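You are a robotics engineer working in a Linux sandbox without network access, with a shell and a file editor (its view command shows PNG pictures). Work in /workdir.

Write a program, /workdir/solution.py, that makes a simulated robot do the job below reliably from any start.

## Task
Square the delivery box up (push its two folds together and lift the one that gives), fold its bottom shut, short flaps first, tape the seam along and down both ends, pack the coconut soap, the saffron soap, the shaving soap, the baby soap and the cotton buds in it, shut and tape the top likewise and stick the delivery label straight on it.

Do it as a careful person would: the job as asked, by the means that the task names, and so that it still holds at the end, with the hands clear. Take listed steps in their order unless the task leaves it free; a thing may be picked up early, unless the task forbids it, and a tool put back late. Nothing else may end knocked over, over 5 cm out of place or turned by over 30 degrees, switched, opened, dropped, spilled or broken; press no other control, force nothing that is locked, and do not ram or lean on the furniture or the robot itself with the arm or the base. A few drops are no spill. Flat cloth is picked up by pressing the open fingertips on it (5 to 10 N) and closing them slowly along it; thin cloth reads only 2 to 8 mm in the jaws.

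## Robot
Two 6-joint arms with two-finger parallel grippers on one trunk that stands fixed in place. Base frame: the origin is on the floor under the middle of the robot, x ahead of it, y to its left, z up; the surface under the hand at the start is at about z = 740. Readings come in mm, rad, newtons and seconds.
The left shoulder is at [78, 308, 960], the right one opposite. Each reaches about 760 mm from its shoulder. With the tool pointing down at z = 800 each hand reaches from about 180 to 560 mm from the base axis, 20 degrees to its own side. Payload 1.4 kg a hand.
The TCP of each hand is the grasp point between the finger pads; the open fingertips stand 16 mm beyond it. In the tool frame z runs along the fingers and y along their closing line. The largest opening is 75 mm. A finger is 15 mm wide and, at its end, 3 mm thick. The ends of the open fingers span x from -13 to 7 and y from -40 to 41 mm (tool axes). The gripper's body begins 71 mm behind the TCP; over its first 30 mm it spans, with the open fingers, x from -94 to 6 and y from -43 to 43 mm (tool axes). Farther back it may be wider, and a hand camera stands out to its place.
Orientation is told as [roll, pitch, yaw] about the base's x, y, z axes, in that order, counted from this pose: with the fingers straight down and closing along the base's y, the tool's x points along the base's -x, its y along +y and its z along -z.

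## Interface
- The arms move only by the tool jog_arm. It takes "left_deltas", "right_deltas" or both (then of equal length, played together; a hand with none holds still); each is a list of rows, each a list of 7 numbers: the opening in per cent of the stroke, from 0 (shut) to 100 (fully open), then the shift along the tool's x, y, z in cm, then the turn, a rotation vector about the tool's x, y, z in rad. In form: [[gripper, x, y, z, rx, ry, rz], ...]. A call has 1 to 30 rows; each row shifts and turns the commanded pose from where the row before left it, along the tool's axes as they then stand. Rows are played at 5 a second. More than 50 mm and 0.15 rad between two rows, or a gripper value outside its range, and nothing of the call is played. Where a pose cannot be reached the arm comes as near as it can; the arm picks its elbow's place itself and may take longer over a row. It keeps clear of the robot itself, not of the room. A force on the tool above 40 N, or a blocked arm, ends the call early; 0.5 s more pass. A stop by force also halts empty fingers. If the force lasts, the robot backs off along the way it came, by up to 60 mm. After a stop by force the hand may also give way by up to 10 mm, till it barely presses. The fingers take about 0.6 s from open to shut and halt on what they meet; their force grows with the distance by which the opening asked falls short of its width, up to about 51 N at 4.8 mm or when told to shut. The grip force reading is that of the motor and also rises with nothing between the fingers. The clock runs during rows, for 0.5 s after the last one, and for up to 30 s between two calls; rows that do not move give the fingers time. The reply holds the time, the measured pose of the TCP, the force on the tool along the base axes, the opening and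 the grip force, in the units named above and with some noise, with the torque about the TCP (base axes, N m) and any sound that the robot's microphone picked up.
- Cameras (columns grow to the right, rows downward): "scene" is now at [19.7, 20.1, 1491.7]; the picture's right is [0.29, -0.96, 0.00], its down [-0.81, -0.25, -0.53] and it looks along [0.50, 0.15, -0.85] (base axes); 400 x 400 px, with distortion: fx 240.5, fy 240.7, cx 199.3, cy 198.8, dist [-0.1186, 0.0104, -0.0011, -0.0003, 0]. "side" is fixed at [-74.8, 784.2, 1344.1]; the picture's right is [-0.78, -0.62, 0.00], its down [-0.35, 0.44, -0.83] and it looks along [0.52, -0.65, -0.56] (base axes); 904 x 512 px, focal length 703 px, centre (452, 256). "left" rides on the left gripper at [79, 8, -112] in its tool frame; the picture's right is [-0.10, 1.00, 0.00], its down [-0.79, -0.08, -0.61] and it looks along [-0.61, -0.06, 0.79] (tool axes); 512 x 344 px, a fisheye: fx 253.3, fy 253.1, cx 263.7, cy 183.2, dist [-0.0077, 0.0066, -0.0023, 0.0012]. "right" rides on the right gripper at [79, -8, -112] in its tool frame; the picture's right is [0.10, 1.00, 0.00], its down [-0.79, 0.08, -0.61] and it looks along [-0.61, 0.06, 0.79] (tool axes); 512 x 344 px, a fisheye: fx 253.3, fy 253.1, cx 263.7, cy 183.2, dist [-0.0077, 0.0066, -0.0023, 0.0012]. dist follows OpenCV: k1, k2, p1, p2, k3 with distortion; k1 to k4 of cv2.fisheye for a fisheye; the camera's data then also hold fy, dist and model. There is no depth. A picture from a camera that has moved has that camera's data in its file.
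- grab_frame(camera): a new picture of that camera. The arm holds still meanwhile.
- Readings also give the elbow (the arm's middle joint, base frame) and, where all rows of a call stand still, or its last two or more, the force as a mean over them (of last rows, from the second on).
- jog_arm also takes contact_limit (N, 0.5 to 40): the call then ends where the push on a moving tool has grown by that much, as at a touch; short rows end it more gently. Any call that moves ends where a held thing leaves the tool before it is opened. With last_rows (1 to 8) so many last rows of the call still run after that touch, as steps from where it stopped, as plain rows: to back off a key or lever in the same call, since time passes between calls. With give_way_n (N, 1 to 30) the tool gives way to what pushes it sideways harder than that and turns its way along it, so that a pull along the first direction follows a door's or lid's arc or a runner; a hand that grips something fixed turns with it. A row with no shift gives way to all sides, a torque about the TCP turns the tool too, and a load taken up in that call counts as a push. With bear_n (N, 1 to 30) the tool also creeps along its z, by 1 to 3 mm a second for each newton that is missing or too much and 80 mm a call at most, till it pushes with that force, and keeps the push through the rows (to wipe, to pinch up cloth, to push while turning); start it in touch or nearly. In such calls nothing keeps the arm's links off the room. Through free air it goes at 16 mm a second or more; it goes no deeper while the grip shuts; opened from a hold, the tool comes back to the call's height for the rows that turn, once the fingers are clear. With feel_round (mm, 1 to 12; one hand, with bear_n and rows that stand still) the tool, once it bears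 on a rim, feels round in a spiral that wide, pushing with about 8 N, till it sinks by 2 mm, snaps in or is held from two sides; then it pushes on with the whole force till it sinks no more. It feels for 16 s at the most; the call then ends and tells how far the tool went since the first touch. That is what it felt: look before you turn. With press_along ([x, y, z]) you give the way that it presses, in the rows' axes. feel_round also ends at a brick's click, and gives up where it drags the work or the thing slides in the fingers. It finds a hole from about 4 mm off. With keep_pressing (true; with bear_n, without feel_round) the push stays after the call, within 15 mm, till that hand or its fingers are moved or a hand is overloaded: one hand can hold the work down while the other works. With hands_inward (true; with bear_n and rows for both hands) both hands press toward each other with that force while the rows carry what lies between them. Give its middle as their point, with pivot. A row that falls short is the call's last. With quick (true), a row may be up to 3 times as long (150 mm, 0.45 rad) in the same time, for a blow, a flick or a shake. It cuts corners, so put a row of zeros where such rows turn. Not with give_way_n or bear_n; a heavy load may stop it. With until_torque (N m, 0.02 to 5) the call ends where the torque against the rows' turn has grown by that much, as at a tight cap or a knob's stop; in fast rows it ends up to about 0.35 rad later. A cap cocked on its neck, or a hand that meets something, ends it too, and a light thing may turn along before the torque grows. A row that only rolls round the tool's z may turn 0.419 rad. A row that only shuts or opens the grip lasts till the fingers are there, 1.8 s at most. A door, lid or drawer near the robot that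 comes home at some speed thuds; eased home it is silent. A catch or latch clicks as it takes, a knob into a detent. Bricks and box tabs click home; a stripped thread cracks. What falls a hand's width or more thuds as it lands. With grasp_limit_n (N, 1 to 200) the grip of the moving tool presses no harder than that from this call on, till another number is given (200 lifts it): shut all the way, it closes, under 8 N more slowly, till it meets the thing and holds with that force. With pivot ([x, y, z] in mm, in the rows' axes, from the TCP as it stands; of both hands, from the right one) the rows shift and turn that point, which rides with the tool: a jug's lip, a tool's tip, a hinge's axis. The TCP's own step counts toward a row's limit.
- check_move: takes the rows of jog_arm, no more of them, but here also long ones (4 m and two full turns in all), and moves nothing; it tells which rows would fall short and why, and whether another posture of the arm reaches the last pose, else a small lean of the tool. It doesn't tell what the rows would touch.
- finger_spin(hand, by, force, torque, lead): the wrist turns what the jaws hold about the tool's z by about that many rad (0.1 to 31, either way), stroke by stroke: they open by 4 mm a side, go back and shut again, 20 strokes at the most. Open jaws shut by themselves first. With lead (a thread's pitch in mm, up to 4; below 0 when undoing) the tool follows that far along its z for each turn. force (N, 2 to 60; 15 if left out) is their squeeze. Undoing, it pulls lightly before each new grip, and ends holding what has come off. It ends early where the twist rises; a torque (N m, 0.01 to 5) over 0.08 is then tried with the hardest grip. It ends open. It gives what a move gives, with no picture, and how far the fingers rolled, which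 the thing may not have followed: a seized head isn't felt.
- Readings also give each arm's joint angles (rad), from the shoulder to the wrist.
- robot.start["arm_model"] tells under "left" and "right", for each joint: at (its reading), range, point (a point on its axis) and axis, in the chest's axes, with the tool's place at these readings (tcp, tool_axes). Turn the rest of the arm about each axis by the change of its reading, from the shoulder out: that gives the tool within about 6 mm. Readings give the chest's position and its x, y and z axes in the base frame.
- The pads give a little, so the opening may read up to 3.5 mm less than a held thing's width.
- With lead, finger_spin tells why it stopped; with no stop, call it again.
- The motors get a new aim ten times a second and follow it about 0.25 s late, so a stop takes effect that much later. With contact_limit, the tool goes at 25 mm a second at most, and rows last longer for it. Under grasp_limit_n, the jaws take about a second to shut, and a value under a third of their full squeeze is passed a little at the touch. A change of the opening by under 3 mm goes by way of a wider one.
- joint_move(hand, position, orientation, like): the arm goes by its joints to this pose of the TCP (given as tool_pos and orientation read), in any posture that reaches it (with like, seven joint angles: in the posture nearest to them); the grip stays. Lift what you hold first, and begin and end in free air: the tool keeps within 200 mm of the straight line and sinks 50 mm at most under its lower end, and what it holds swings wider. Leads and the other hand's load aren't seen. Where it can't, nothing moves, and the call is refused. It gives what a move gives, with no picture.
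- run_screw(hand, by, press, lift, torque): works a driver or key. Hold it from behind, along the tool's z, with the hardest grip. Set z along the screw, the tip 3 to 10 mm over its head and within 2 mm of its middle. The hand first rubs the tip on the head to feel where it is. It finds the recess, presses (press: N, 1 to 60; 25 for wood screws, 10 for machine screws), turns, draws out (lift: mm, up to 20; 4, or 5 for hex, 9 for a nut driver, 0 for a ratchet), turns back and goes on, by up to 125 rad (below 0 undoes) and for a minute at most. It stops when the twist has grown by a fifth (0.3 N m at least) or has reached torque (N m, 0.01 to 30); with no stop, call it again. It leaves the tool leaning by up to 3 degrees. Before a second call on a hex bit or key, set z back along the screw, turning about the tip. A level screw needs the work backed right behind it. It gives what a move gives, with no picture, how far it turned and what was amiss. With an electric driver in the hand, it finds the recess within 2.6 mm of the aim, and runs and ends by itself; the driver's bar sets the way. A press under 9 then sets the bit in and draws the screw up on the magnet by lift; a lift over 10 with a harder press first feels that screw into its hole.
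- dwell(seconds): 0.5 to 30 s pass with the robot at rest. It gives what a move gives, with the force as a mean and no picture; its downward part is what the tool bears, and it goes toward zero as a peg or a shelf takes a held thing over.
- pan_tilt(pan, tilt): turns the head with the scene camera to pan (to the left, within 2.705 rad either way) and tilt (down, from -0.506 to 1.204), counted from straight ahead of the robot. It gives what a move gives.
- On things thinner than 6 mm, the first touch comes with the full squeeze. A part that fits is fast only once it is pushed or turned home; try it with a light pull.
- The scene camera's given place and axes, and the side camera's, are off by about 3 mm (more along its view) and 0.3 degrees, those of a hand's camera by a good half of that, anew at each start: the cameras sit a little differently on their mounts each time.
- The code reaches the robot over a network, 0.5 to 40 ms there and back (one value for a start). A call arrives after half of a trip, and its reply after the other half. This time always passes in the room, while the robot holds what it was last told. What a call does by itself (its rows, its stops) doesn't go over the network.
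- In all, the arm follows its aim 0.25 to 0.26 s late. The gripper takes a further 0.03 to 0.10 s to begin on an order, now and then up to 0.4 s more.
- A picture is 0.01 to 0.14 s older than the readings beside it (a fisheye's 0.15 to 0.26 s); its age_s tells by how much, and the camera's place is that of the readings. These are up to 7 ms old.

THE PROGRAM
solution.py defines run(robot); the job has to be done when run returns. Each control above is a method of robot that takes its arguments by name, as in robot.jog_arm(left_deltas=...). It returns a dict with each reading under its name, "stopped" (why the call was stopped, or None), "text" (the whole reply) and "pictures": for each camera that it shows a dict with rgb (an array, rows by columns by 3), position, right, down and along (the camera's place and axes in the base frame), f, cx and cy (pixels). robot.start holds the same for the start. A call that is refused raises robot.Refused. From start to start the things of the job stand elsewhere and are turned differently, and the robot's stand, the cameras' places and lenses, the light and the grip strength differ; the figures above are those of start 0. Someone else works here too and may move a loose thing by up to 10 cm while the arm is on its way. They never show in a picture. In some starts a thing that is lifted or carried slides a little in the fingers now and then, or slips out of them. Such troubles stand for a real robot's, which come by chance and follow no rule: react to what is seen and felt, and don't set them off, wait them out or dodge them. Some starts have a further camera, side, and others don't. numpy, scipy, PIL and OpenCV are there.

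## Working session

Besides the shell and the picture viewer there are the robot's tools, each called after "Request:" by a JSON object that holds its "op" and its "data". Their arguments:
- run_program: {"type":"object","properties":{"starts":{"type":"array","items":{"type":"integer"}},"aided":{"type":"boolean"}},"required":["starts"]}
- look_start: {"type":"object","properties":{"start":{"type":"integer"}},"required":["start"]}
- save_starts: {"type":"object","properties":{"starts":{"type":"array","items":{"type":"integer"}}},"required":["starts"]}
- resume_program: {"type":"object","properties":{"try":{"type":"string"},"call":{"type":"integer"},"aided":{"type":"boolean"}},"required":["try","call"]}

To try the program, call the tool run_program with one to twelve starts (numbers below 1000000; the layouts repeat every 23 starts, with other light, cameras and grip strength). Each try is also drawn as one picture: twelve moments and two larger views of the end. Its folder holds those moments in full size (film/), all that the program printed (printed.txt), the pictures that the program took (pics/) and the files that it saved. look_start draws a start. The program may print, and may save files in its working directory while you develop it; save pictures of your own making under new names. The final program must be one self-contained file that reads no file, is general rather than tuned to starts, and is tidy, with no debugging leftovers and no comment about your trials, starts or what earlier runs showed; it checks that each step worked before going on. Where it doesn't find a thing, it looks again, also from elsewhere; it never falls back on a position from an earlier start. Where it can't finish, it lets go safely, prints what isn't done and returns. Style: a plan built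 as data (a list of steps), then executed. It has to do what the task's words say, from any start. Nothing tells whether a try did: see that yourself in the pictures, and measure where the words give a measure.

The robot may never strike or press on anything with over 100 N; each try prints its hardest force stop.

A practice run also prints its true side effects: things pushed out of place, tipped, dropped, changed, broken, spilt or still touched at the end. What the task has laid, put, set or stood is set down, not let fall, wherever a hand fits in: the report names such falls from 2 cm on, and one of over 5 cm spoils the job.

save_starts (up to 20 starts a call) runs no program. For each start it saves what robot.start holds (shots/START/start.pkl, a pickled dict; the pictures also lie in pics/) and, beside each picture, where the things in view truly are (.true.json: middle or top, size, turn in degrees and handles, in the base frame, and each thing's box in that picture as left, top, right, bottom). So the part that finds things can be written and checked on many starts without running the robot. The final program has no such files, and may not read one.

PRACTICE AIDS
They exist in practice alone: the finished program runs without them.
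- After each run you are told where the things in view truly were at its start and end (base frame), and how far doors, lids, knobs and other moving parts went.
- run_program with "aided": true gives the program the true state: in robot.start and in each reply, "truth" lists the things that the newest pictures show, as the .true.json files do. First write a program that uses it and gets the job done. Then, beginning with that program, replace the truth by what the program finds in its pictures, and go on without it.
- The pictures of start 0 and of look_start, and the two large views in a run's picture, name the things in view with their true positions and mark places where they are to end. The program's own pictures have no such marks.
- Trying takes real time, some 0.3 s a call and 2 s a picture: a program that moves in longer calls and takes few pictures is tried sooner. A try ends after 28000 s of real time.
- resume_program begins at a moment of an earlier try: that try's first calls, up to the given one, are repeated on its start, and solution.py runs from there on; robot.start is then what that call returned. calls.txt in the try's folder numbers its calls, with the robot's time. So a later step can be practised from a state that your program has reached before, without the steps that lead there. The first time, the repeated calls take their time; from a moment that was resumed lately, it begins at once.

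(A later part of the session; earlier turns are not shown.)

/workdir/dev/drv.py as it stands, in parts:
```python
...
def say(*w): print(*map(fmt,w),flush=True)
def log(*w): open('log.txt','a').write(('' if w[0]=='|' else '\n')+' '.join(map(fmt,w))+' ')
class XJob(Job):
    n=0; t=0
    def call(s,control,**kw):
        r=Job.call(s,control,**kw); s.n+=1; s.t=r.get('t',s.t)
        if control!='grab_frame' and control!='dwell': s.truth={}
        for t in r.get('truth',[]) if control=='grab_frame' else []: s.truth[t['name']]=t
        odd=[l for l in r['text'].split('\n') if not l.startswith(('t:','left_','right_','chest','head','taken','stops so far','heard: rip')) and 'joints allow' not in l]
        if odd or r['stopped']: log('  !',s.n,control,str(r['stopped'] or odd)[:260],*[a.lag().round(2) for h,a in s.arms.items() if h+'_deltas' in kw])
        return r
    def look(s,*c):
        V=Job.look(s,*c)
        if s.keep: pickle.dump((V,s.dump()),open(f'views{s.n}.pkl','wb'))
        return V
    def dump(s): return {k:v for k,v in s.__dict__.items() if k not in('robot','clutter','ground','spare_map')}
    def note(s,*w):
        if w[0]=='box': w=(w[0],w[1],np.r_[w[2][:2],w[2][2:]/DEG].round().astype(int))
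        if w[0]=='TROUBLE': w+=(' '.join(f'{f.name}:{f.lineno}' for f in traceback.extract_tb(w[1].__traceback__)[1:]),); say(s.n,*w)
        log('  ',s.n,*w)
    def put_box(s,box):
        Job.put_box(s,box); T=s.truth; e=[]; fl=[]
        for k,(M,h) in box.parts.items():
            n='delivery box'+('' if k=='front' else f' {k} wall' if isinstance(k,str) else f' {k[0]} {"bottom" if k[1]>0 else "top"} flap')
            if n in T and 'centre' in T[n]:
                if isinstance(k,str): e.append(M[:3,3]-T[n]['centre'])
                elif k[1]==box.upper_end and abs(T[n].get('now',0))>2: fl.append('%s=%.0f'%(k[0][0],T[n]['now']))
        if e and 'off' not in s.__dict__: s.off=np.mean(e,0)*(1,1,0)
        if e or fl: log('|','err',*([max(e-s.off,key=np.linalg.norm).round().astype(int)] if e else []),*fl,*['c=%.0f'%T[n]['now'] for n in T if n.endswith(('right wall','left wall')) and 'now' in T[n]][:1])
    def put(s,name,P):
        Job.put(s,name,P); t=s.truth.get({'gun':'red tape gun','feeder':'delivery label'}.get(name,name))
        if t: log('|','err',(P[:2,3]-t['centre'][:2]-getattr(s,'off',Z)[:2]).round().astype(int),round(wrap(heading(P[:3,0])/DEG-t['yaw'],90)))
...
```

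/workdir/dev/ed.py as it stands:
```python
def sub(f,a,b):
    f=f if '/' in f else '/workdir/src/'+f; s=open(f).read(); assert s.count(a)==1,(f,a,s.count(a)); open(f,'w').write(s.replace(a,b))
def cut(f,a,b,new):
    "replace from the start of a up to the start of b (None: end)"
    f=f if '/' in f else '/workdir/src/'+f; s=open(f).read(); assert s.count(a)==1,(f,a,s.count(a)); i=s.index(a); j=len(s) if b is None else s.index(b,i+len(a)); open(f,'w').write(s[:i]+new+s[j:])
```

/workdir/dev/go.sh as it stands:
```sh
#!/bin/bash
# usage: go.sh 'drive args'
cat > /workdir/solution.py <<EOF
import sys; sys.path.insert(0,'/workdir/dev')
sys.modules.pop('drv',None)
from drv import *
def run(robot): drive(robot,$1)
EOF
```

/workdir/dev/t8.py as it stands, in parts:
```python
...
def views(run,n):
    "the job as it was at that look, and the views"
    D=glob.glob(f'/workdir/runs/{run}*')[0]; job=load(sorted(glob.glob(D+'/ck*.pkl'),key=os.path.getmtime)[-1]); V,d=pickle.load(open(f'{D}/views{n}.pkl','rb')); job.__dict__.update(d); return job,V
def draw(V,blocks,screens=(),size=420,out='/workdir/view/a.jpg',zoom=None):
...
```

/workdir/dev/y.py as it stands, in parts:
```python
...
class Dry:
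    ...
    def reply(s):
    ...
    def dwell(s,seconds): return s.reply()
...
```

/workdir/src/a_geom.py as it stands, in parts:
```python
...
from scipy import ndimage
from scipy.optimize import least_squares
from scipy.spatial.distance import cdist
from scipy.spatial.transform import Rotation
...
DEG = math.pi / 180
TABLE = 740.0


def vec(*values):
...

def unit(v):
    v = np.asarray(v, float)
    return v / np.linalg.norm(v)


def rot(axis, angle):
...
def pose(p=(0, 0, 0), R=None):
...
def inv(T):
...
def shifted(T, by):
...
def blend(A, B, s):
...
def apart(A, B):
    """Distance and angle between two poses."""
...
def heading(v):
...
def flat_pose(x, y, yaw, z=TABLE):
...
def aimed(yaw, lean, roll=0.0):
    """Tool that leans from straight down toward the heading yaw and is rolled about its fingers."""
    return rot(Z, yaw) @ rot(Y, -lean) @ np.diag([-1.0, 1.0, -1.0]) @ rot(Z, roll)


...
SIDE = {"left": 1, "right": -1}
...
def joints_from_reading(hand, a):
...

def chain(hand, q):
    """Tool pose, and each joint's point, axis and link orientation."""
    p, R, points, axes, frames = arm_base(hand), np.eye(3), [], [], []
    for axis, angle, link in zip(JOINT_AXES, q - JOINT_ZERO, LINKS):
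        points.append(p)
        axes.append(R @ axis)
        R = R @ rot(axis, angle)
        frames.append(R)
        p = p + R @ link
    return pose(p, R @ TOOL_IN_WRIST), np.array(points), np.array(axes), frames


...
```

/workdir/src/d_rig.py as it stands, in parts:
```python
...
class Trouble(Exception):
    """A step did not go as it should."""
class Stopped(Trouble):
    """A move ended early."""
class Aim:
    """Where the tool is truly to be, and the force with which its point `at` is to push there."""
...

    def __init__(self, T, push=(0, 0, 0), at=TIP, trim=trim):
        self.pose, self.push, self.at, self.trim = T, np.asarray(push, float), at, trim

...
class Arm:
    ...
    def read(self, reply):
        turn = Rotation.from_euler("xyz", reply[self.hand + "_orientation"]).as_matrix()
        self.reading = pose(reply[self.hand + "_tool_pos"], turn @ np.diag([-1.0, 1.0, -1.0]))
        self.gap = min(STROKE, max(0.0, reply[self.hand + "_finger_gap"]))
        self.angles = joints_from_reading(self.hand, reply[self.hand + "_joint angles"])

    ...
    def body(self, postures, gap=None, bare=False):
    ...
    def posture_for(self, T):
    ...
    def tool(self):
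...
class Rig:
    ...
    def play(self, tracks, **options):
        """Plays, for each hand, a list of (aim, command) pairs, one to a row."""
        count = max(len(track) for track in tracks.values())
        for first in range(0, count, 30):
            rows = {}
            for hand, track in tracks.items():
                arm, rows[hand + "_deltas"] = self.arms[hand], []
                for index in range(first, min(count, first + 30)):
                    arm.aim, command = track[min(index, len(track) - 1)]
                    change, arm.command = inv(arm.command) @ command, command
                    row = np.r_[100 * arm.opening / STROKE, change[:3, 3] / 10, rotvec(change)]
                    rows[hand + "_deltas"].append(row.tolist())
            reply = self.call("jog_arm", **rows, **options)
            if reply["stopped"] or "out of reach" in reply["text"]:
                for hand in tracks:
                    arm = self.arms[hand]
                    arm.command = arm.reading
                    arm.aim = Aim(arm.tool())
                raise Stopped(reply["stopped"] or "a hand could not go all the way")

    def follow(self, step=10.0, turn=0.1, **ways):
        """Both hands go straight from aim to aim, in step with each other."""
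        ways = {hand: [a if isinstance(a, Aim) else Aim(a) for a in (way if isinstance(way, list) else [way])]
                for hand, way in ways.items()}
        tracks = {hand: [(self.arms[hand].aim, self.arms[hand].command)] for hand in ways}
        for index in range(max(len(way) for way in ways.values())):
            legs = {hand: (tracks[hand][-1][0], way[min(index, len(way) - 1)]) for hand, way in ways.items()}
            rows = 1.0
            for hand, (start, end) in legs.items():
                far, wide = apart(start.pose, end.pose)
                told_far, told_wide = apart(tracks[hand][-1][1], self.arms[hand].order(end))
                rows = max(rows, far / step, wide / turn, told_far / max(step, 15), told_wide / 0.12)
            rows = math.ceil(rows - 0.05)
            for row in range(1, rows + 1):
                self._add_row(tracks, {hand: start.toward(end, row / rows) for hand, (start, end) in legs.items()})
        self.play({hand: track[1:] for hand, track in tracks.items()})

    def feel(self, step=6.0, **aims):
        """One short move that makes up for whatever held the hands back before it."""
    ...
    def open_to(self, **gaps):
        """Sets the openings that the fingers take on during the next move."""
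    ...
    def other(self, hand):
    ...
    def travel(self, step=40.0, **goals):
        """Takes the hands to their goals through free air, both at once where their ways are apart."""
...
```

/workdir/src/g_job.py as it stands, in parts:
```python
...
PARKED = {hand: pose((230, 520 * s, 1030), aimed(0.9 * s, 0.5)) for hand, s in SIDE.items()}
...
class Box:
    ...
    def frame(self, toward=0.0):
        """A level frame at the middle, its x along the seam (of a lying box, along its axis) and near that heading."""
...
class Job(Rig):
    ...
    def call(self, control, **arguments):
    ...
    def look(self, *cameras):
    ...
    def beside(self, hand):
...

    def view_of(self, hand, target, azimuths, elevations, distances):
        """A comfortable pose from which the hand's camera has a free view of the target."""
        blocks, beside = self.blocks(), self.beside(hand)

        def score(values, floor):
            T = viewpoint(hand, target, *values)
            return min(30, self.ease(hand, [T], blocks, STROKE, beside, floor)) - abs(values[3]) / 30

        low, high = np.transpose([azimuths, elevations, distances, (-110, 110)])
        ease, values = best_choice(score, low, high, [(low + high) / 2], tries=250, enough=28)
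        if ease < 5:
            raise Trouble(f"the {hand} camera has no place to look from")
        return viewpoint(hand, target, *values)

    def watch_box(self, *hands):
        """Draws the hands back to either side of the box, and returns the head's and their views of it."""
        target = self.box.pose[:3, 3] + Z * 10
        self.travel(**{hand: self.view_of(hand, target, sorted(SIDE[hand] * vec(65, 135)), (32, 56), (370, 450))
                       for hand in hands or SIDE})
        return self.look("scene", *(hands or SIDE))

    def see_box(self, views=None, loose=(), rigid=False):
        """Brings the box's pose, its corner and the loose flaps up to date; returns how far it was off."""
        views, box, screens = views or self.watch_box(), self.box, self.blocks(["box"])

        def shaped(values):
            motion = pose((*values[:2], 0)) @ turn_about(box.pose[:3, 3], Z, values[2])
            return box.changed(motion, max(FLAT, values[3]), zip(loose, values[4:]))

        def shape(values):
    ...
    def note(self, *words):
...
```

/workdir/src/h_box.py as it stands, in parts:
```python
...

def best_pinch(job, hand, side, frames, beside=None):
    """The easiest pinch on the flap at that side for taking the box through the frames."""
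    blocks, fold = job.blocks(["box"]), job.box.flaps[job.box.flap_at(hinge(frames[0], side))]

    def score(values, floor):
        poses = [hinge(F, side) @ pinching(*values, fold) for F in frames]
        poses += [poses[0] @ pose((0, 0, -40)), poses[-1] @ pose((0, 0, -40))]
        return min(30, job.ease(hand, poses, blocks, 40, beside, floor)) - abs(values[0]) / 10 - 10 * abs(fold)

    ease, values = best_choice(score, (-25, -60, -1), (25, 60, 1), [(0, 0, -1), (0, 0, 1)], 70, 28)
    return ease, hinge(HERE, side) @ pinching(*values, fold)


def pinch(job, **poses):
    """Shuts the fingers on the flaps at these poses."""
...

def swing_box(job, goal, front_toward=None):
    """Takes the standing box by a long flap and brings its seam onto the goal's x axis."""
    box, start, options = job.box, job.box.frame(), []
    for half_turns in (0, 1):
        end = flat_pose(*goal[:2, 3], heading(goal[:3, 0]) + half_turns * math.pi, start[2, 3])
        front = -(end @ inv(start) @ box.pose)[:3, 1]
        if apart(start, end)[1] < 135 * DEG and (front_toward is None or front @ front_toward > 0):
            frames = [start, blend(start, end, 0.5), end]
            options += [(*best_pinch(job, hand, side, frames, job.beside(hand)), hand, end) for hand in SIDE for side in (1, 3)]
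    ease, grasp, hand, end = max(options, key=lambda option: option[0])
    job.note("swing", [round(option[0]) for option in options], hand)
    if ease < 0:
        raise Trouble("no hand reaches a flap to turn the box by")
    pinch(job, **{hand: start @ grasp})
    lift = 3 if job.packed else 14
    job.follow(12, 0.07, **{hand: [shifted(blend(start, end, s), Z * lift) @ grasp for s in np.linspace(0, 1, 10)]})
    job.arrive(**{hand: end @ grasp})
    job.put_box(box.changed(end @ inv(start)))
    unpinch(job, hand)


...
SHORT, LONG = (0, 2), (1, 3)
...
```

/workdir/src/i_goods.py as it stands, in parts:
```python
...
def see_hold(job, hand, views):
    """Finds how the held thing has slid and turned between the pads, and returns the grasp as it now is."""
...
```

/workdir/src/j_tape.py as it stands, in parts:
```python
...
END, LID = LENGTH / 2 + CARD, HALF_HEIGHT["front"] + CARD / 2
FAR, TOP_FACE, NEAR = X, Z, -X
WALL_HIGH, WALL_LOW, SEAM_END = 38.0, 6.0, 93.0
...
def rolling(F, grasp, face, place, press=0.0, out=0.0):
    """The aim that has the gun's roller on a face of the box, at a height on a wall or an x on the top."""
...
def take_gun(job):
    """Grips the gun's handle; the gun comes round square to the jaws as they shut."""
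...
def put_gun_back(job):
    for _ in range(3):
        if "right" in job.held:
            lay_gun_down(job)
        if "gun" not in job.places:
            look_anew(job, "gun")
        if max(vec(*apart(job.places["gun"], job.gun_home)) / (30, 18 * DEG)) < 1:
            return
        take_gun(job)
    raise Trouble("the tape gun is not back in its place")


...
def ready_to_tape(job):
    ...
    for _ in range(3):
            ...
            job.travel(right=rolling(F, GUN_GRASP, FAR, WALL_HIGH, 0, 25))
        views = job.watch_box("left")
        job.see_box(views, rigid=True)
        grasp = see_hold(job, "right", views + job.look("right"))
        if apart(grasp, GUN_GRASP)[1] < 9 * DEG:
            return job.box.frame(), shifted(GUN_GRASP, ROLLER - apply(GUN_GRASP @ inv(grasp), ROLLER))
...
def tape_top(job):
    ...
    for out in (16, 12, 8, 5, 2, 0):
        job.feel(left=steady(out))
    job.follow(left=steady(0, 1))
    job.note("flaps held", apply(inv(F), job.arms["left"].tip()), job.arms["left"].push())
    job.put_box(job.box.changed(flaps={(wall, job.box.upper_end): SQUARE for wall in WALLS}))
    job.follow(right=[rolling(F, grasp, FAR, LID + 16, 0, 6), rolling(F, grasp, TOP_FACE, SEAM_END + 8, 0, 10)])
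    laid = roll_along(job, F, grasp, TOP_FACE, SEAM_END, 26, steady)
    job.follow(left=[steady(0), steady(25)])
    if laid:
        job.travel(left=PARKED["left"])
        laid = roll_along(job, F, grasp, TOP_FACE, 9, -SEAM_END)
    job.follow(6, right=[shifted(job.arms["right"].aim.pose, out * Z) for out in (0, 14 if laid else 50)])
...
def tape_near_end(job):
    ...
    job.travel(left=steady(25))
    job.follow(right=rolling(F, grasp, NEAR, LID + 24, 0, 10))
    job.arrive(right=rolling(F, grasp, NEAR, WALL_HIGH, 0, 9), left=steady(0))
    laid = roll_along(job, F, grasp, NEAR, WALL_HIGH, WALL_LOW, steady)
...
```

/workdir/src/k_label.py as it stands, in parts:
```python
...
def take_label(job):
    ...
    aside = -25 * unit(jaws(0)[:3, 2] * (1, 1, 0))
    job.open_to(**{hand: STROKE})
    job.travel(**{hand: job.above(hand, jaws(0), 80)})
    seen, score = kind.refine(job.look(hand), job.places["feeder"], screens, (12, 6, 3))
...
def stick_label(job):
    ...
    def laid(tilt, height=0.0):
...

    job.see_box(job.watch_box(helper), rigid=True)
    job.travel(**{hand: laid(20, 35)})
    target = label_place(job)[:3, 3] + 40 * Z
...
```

```bash
cd /workdir; PYTHONPATH=dev python3 - <<'E'
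from ed import *
f='j_tape.py'
sub(f,'''    for _ in range(3):
        take_gun(job)
        F, arm''','''    for _ in range(3):
        under_way = "right" in job.held and not job.failures
        take_gun(job)
        F, arm''')
sub(f,'''        views = job.watch_box("left")
        job.see_box(views, rigid=True)
        grasp = see_hold(job, "right", views + job.look("right"))
''','''        views = job.look("scene", *SIDE) if under_way else job.watch_box("left") + job.look("right")
        job.see_box(views[:2], rigid=True)
        grasp = see_hold(job, "right", views)
''')
sub(f,'''    job.follow(right=[rolling(F, grasp, FAR, LID + 16, 0, 6), rolling(F, grasp, TOP_FACE, SEAM_END + 8, 0, 10)])
''','''    job.feel(12, right=rolling(F, grasp, TOP_FACE, SEAM_END + 3, 0, 9))
''')
sub(f,'''        job.feel(left=steady(out))
''','''        job.feel(left=steady(out), right=rolling(F, grasp, FAR, LID + 20 - out, 0, 12))
''')
sub(f,'''        job.travel(left=PARKED["left"])
''','''        job.stand_back("left")
''')
sub(f,'''    job.follow(right=rolling(F, grasp, NEAR, LID + 24, 0, 10))
''','''    job.feel(12, right=rolling(F, grasp, NEAR, LID + 24, 0, 12))
''')
cut('g_job.py','    def watch_box','    def see_box','''    def stand_back(self, *hands):
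        """Draws the hands back to either side of the box, their cameras toward it."""
        target = self.box.pose[:3, 3] + Z * 10
        self.travel(**{hand: self.view_of(hand, target, sorted(SIDE[hand] * vec(65, 135)), (32, 56), (370, 450))
                       for hand in hands})

    def watch_box(self, *hands):
        self.stand_back(*hands or SIDE)
        return self.look("scene", *hands or SIDE)

''')
E
export OMP_NUM_THREADS=1 OPENBLAS_NUM_THREADS=1; (python3 dev/dry.py [7] station,swing h_box | tail -14 | cut -c1-200) > /tmp/o1 & python3 dev/dry.py [9] station,tip h_box | cut -c1-300; wait; cat /tmp/o1
```

```text
    station taping 13 [430 91 -0.04]
    station folding 14 [353 42 90]
    station packing 12 [400 80 70]
    station laying 12 [429 56 -0.75]
    station squaring 10 [350 5.4 0.64]
    tip 19 [9.2 25 77 64 -0.73 56 52 -1.0]
      why -184 [-12 -1.8 -0.79] r -2:q4 5:q4 -32:q6 -29:q4 -36:q4
      why -461 [1.4 5.2 1.0] r -68:reach -91:reach -75:reach -88:reach -91:reach
      why -138 [22 3.0 -1.0] l -26:q6 22:q4 2:q4 -26:q6 -26:q4
      why -179 [25 2.1 -0.87] l -27:q4 -31:q4 -34:q6 -34:q4 -34:q6
    tip 16 [15 18 68 35 -0.48 57 62 -0.99]
    tip 13 [4.4 5.5 64 35 -0.88 66 56 -0.07]
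      why -30 [-2.6 -5.3 0.71] l 14:reach 8:q4 15:q4 -4:q4 -5:q4
      why -165 [-0.90 2.5 -0.85] r -32:q6 22:q4 -19:reach -32:q6 -32:reach
      why -467 [-15 9.3 -0.40] r -82:reach -92:reach -59:q6 -92:reach -67:reach
      why -18 [24 -60 0.50] r -16:arm/18 -16:arm/18 0:arm/18 2:arm/18 30:arm/8
      why -43 [-13 14 -0.07] r -41:arm/38 -35:arm/39 -18:arm/79 -36:arm/38 -23:arm/41
      why -120 [58 -0.69 10 62] r -23:q6 -23:q6 | r -23:q6 | l 17:arm/20 18:arm/1 -8:q4
      why 1.1 [44 0.95 30 62] l 41:trunk/62 68:trunk/62 | l 10:?/56 | r 15:arm/44 1:arm/41 1:q4
      why -183 [52 0.99 10 62] l -36:q6 -36:q6 | l -36:q6 | r -11:q6 -2:q6 -3:q4
      why -107 [15 -7.4 -0.38] l -20:q6 43:q4 4:q4 -19:q6 -20:q4
      why -27 [12 17 0.46] l -2:q6 73:cotton buds/0 25:q4 -3:q6 7:q4
      why -31 [9.4 -60 0.75] r 69:q3 62:saffron soap/62 -22:arm/79 58:q3 -24:arm/85
9 ok calls 493 pics 140 t 1038 cpu 56 {}
      why -197 [8.6 0.00 -1.0] r -9:q4 5:q4 -35:q6 -38:q4 -35:q6
    swing (-206 -124 28 21 28 28 -447 -197) left
      why -197 [4.8 5.4 -0.21] r -38:q6 24:q4 -27:reach -39:q6 -38:reach
      why -447 [-5.7 8.6 -0.36] r -79:reach -89:reach -64:q6 -89:reach -64:q6
    swing (6 29 28 25 29 19 -197 -447) left
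      why -18 [23 -60 0.22] r -15:arm/18 13:arm/18 50:arm/18 1:arm/18 60:q5
      why -35 [23 60 -0.81] r -33:arm/38 -33:arm/83 -15:arm/82 -29:arm/42 14:arm/81
    swing (19 29 -18 -35) left
      why -141 [52 -0.64 10 62] r -27:q6 -27:q6 | r -27:q6 | l 18:arm/21 17:arm/63 -26:q4
      why -207 [52 0.99 10 62] l -41:q6 -41:q6 | l -41:q6 | r -4:q6 6:q6 -12:q4
      why -4.7 [-1.7 14 0.63] l 3:q6 73:cotton buds/0 19:reach 2:q6 2:q4
      why -92 [11 -4.4 -1.0] l -17:q6 41:q4 7:q4 -16:q6 -17:q4
    swing (-5 -92 20 28) right
7 FAILED step 24: Trouble('the right camera has no place to look from') stick_label:87 watch_box:128 stand_back:124 view_of:118
```

```bash
cd /workdir; PYTHONPATH=dev python3 - <<'E'
from ed import *
f='h_box.py'
cut(f,'def swing_box','    lift = 3 if','''def swing_box(job, goal, front_toward=None):
    """Takes the standing box by a long flap and brings its seam onto the goal's x axis, or else half way there."""
    box, start, options = job.box, job.box.frame(), []
    for share in (1, 0.5):
        for half_turns in (0, 1) if max(options, default=[0], key=first)[0] < 5 else ():
            end = flat_pose(*goal[:2, 3], heading(goal[:3, 0]) + half_turns * math.pi, start[2, 3])
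            front = -(end @ inv(start) @ box.pose)[:3, 1]
            if apart(start, end)[1] < 135 * DEG * share + 30 * DEG * (share < 1) if front_toward is None else front @ front_toward > 0:
                frames = [blend(start, end, share * s) for s in (0, 0.5, 1)]
                options += [(*best_pinch(job, hand, side, frames), hand, frames) for hand in SIDE for side in LONG]
    ease, grasp, hand, frames = max(options, key=first)
    end = frames[-1]
    job.note("swing", [round(option[0]) for option in options], hand)
    if ease < 0:
        raise Trouble("no hand reaches a flap to turn the box by")
    job.make_way(hand, [F @ grasp @ pose((0, 0, back)) for F in frames for back in (0, -42)])
    pinch(job, **{hand: start @ grasp})
''')
sub(f,'''            if apart(start, end)[1] < 135 * DEG * share + 30 * DEG * (share < 1) if front_toward is None else front @ front_toward > 0:
''','''            if apart(start, end)[1] < 115 * DEG if front_toward is None else front @ front_toward > 0:
''')
sub(f,'def best_pinch(job, hand, side, frames, beside=None):','def best_pinch(job, hand, side, frames):')
sub(f,'job.ease(hand, poses, blocks, 40, beside, floor)) - abs(values[0]) / 10','job.ease(hand, poses, blocks, 40, floor=floor)) - abs(values[0]) / 10')
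sub('g_job.py','''    def view_of(''','''    def make_way(self, hand, poses):
        """Parks the other arm if it stands near where the hand is going."""
        arm = self.arms[hand]
        (centres, radii), (others, sizes) = arm.body(np.array([arm.posture_for(T)[0] for T in poses])), self.beside(hand)
        if (cdist(centres.reshape(-1, 3), others[0]) - np.tile(radii, len(poses))[:, None] - sizes).min() < 40:
            self.travel(**{self.other(hand).hand: PARKED[self.other(hand).hand]})

    def view_of(''')
sub('a_geom.py','''def unit(v):''','''def first(items):
    return items[0]


def unit(v):''')
import re,glob
for g in glob.glob('src/*.py'):
    s=open(g).read(); s=re.sub(r'key=lambda (\w+): \1\[0\]\)','key=first)',s); open(g,'w').write(s)
sub('k_label.py','''    job.see_box(job.watch_box(helper), rigid=True)
    job.travel(**{hand: laid(20, 35)})''','''    job.make_way(hand, [laid(20, 35)])
    job.travel(**{hand: laid(20, 35)})''')
sub('i_goods.py','''        job.open_to(**{hand: STROKE})
        job.travel(**{hand: start})''','''        job.make_way(hand, [start, job.places[name] @ approach])
        job.open_to(**{hand: STROKE})
        job.travel(**{hand: start})''')
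E
grep -n "\bfirst\b" src/*.py | grep -v "key=first"; cat > solution.py <<'E'
import sys; sys.path.insert(0,'/workdir/dev')
sys.modules.pop('drv',None)
from drv import *
def run(robot):
    job=XJob(robot); job.truth={}; job.keep=False; a=job.arms['left']
    def lags():
        L=[]
        for d in ((40,0,0),(0,40,0),(0,0,30),(-40,0,0),(0,-40,0),(0,0,-30)):
            job.follow(left=[shifted(PARKED['left'],d),PARKED['left']]); L.append(a.lag())
        say(np.mean(L,0)*1000,np.std(L,0)*1000)
    job.travel(**PARKED); lags()
    for k in range(2):
        T=a.reading; r=robot.dwell(seconds=.5)
        r=job.call('joint_move',hand='left',position=T[:3,3].tolist(),orientation=Rotation.from_matrix(T[:3,:3]@np.diag([-1.,1,-1])).as_euler('xyz').tolist(),like=r['left_joint angles'])
        say(apart(T,a.reading),r['t']); a.command=T; lags()
        a.command=a.command@pose((5,5,5),rot(X,.1)); lags()
E
```

```text
src/a_geom.py:24:def first(items):
src/c_body.py:36:    """Balls of the gripper in the tool frame, the fingers first."""
src/d_rig.py:162:        for first in range(0, count, 30):
src/d_rig.py:166:                for index in range(first, min(count, first + 30)):
src/d_rig.py:279:            first, last = sorted(self.random.uniform(0, len(path) - 1, 2))
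src/d_rig.py:280:            a, b = (path[int(s)] + s % 1 * (path[int(s) + 1] - path[int(s)]) for s in (first, last))
src/d_rig.py:281:            if int(first) < int(last) and free(a, b):
src/d_rig.py:282:                path = path[:int(first) + 1] + [a, b] + path[int(last) + 1:]
src/f_things.py:57:    """The views that show the point, the nearest first."""
src/l_plan.py:106:    for first, second in zip(ROUND, ROUND[1:]):
src/l_plan.py:107:        for centre in np.linspace(job.stations[first][:3, 3], job.stations[second][:3, 3], 5):
```

Request:
{"op": "run_program", "data": {"starts": [4], "aided": true}}

```text
start 4: the program ran to its end; ended at 67 s after 35 calls; force stops 0; side effects: none; picture: runs/077_start4/film.png
truly, at the start (base frame, mm): delivery box middle [410.0, 200.0, 742.0], turned -90.0 degrees; coconut soap middle [316.0, 441.0, 766.0], turned 145.0 degrees; delivery box inside top [365.0, 200.0, 813.0], turned -90.0 degrees; saffron soap middle [543.0, 493.0, 766.0], turned 148.0 degrees; shaving soap middle [514.0, 339.0, 760.0], turned 90.0 degrees; baby soap middle [582.0, 207.0, 764.0], turned 98.0 degrees; cotton buds middle [578.0, 395.0, 762.0], turned -89.0 degrees; delivery label middle [313.0, -135.0, 815.0], turned -90.0 degrees; delivery box back bottom flap middle [324.0, 60.0, 751.0], turned to 0.0 degrees (shut 90.0, open 0.0); label feeder middle [351.0, -135.0, 777.0], turned -90.0 degrees; delivery box back wall middle [410.0, 60.0, 751.0], turned to 178.0 degrees (shut 90.0, open 0.0); delivery box front bottom flap middle [324.0, 200.0, 742.0], turned to 0.0 degrees (shut 90.0, open 0.0); delivery box left bottom flap middle [328.0, 230.0, 748.0], turned to 0.0 degrees (shut 90.0, open 0.0);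 delivery box back top flap middle [496.0, 60.0, 751.0], turned to 0.0 degrees (shut 90.0, open 0.0); delivery box left wall middle [410.0, 230.0, 748.0], turned to 2.0 degrees (shut 90.0, open 0.0); display hook middle [352.0, 542.0, 751.0], turned -87.0 degrees
truly, at the end (base frame, mm): delivery box middle [410.0, 200.0, 742.0], turned -90.0 degrees; coconut soap middle [316.0, 441.0, 766.0], turned 145.0 degrees; delivery box inside top [365.0, 200.0, 813.0], turned -90.0 degrees; saffron soap middle [543.0, 493.0, 766.0], turned 148.0 degrees; shaving soap middle [514.0, 339.0, 760.0], turned 90.0 degrees; baby soap middle [582.0, 207.0, 764.0], turned 98.0 degrees; cotton buds middle [578.0, 395.0, 762.0], turned -89.0 degrees; delivery label middle [313.0, -135.0, 815.0], turned -90.0 degrees; display hook middle [352.0, 542.0, 751.0], turned -87.0 degrees; pink face cloth middle [381.0, -421.0, 760.0], its own corners [[315.0, -353.0, 748.0], [306.0, -480.0, 744.0], [458.0, -497.0, 745.0], [459.0, -319.0, 743.0]], 33% lying open; display hook middle [352.0, 603.0, 751.0], turned -92.0 degrees; display hook middle [352.0, 659.0, 751.0], turned -88.0 degrees; red price ticket middle [465.0, 535.0, 755.0], turned -87.0 degrees; thumb nut middle [465.0, 605.0, 747.0], turned -90.0 degrees; purple bath sock middle [430.0, -674.0, 745.0], its own corners (two of the hem, then the upper outer ends) [[311.0, -576.0, 748.0], [400.0, -739.0, 746.0], [582.0, -737.0, 747.0], [579.0, -675.0, 750.0]], the middle of its top edge [414.0, -656.0, 745.0], 100% lying open; thumb nut middle [465.0, 660.0, 747.0], turned -90.0 degrees
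truly, parts that move: delivery box back bottom flap turns from 90 (shut) to 0 (open) degrees: 0 at the start, 0 to 0 on the way, 0 at the end; delivery box back wall turns from 90 (shut) to 0 (open) degrees: 178 at the start, 178 to 178 on the way, 178 at the end; delivery box front bottom flap turns from 90 (shut) to 0 (open) degrees: 0 at the start, 0 to 0 on the way, 0 at the end; delivery box left bottom flap turns from 90 (shut) to 0 (open) degrees: 0 at the start, 0 to 0 on the way, 0 at the end; delivery box back top flap turns from 90 (shut) to 0 (open) degrees: 0 at the start, 0 to 0 on the way, 0 at the end; delivery box left wall turns from 90 (shut) to 0 (open) degrees: 2 at the start, 2 to 2 on the way, 2 at the end
[-1.9 -1.1 -1.6 3.1 4.4 -1.6] [5.6 4.8 5.0 4.8 6.2 5.5]
(0.14 0.00) 18
[-2.3 0.95 -4.5 3.8 1.5 -1.7] [1.8 4.4 7.3 8.0 3.7 2.5]
[90 -12 30 -24 -143 75] [2.0 3.1 4.8 4.7 3.3 1.8]
(0.90 0.00) 43
[-3.0 -2.5 1.5 -1.0 1.4 -0.43] [3.9 3.5 5.8 2.3 4.3 4.0]
[91 -17 36 -28 -145 78] [3.3 2.9 5.4 5.1 4.2 3.1]
```

```bash
cd /workdir; sed -i 's/key=first/key=merit/g' src/*.py; PYTHONPATH=dev python3 - <<'E'
from ed import *
sub('a_geom.py','''def first(items):
    return items[0]''','''def merit(option):
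    return option[0]''')
f='d_rig.py'
cut(f,'''                for hand in tracks:
                    arm = self.arms[hand]
                    arm.command = arm.reading''','    def follow','''                for hand in tracks:
                    self._stay(hand)
                raise Stopped(reply["stopped"] or "a hand could not go all the way")

    def _stay(self, hand):
        """Makes the measured pose the commanded one, so that the next rows start from a known pose."""
        arm = self.arms[hand]
        arm.command = arm.reading
        turn = Rotation.from_matrix(arm.reading[:3, :3] @ DOWN).as_euler("xyz")
        with contextlib.suppress(self.robot.Refused):
            self.call("joint_move", hand=hand, position=arm.reading[:3, 3].tolist(), orientation=turn.tolist(), like=arm.angles)
        arm.aim = Aim(arm.tool())

''')
sub(f,'turn @ np.diag([-1.0, 1.0, -1.0]))','turn @ DOWN)')
sub(f,'''self.angles = joints_from_reading(self.hand, reply[self.hand + "_joint angles"])''','''self.angles = [float(angle) for angle in reply[self.hand + "_joint angles"]]''')
sub('a_geom.py','@ np.diag([-1.0, 1.0, -1.0]) @','@ DOWN @')
sub('a_geom.py','TABLE = 740.0\n','TABLE = 740.0\nDOWN = np.diag([-1.0, 1.0, -1.0])\n')
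E
grep -n "joints_from_reading\|\.angles" src/*.py
cat > dev/build.py <<'E'
"""concatenates src/*.py into a self-contained program: build.py [out]"""
import glob,re,ast,sys,collections
parts=[]
for f in sorted(glob.glob('/workdir/src/?_*.py')):
    s=re.sub(r'^from \w_\w+ import \*\n','',open(f).read(),flags=re.M); L=s.split('\n'); drop=set()
    for n in ast.walk(ast.parse(s)):
        if isinstance(n,ast.Expr) and isinstance(n.value,ast.Call) and getattr(n.value.func,'attr','')=='note': drop|=set(range(n.lineno-1,n.end_lineno))
        if isinstance(n,ast.FunctionDef) and n.name=='note': drop|=set(range(n.lineno-1,n.end_lineno+1))
    parts.append('\n'.join(l for i,l in enumerate(L) if i not in drop).strip('\n'))
s='\n\n\n'.join(parts)+'\n'; t=ast.parse(s)
open(sys.argv[1] if len(sys.argv)>1 else '/workdir/solution.py','w').write(s)
used=collections.Counter(n.id for n in ast.walk(t) if isinstance(n,ast.Name) and isinstance(n.ctx,ast.Load))+collections.Counter(n.attr for n in ast.walk(t) if isinstance(n,ast.Attribute) and isinstance(n.ctx,ast.Load))
names=[n.name for n in ast.walk(t) if isinstance(n,(ast.FunctionDef,ast.ClassDef))]+[x.id for n in t.body if isinstance(n,ast.Assign) for g in n.targets for x in ast.walk(g) if isinstance(x,ast.Name)]+[a.asname or a.name for n in t.body if isinstance(n,(ast.Import,ast.ImportFrom)) for a in n.names]
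import builtins
bound={n.id for n in ast.walk(t) if isinstance(n,ast.Name) and not isinstance(n.ctx,ast.Load)}|{n.arg for n in ast.walk(t) if isinstance(n,ast.arg)}|set(names)|set(dir(builtins))|{n.name for n in ast.walk(t) if isinstance(n,ast.ExceptHandler)}
import symtable
def walk(tb):
    for y in tb.get_symbols():
        if y.is_global() and y.is_referenced() and y.get_name() not in names and not hasattr(builtins,y.get_name()): yield tb.get_name()+':'+y.get_name()
    for c in tb.get_children(): yield from walk(c)
print(s.count('\n'),'lines; unused',[n for n in names if not used[n] and n not in('run','__init__')],'undefined',list(walk(symtable.symtable(s,'s','exec'))),'long',sum(len(l)>132 for l in s.split('\n')))
E
python3 dev/build.py /tmp/sol.py; PYTHONPATH=dev python3 - <<'E'
from ed import *
sub('dev/drv.py',"        if w[0]=='box': w=","        if w[0]=='|': return log(*w)\n        if w[0]=='box': w=")
sub('dev/drv.py',"; say(s.n,*w)","")
sub('dev/drv.py',"pickle.dump((V,s.dump()),open(f'views{s.n}.pkl','wb'))","pickle.dump(([slim(v) for v in V],s.dump()),open(f'views{s.n}.pkl','wb'))")
sub('dev/drv.py',"class XJob","""def slim(v):
    import copy; v=copy.copy(v); v.tints=None; return v
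def fat(v):
    l=np.log(cv2.GaussianBlur(v.rgb.astype(np.float32),(0,0),0.8)+10); r,g,b=l[...,0],l[...,1],l[...,2]
    v.tints=np.dstack([r-b,g-(r+b)/2,l.mean(2)])-v.bench.astype(np.float32); return v
class XJob""")
sub('dev/t8.py',"job.__dict__.update(d); return job,V","job.__dict__.update(d); return job,[fat(v) for v in V]")
E
df -h /workdir | tail -1; du -sh runs | tail -1; ls -la runs/076_start0/ck22.pkl; dev/go.sh "keep=True,tries=4"
```

```text
src/a_geom.py:122:def joints_from_reading(hand, a):
src/d_rig.py:66:        self.angles = [float(angle) for angle in reply[self.hand + "_joint angles"]]
src/d_rig.py:183:            self.call("joint_move", hand=hand, position=arm.reading[:3, 3].tolist(), orientation=turn.tolist(), like=arm.angles)
src/e_sight.py:30:            self.angles, self.mount = arm.posture() - arm.zeros, inv(arm.reading) @ self.pose
src/e_sight.py:201:        return [arm.pose_for(view.angles + arm.zeros) @ view.mount @ arm.camera_seat for view in views]
2619 lines; unused ['joints_from_reading', 'least_squares'] undefined ['top:wall', 'top:end', 'top:k', 'top:x', 'top:hand', 'top:s', 'top:name', 'top:looks', 'top:a', 'top:b', 'top:c'] long 2
/dev/vda        252G  4.1G   78G   6% /
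1.9G	runs
-rw-r--r-- 1 agent agent 4349296 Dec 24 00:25 runs/076_start0/ck22.pkl
```

```bash
cd /workdir; PYTHONPATH=dev python3 - <<'E'
from ed import *
cut('a_geom.py','def joints_from_reading','def chain','')
sub('a_geom.py','from scipy.optimize import least_squares\n','')
sub('dev/build.py',"if y.is_global() and","if tb.get_name()!='top' and y.is_global() and")
E
cat > dev/sum.sh <<'E'
#!/bin/bash
# sum.sh RUN : troubles of each start
for d in /workdir/runs/$1_start*; do echo "== $(basename $d)"; awk '/^STEP/{s=$2; last=$0} /TROUBLE|FAILED|  ! /{ if($0!~/heard: snap/) print "s" s $0} END{print last}' $d/log.txt | cut -c1-${2:-190} | head -${3:-12}; done
E
chmod +x dev/sum.sh
```

```text
(no output)
```

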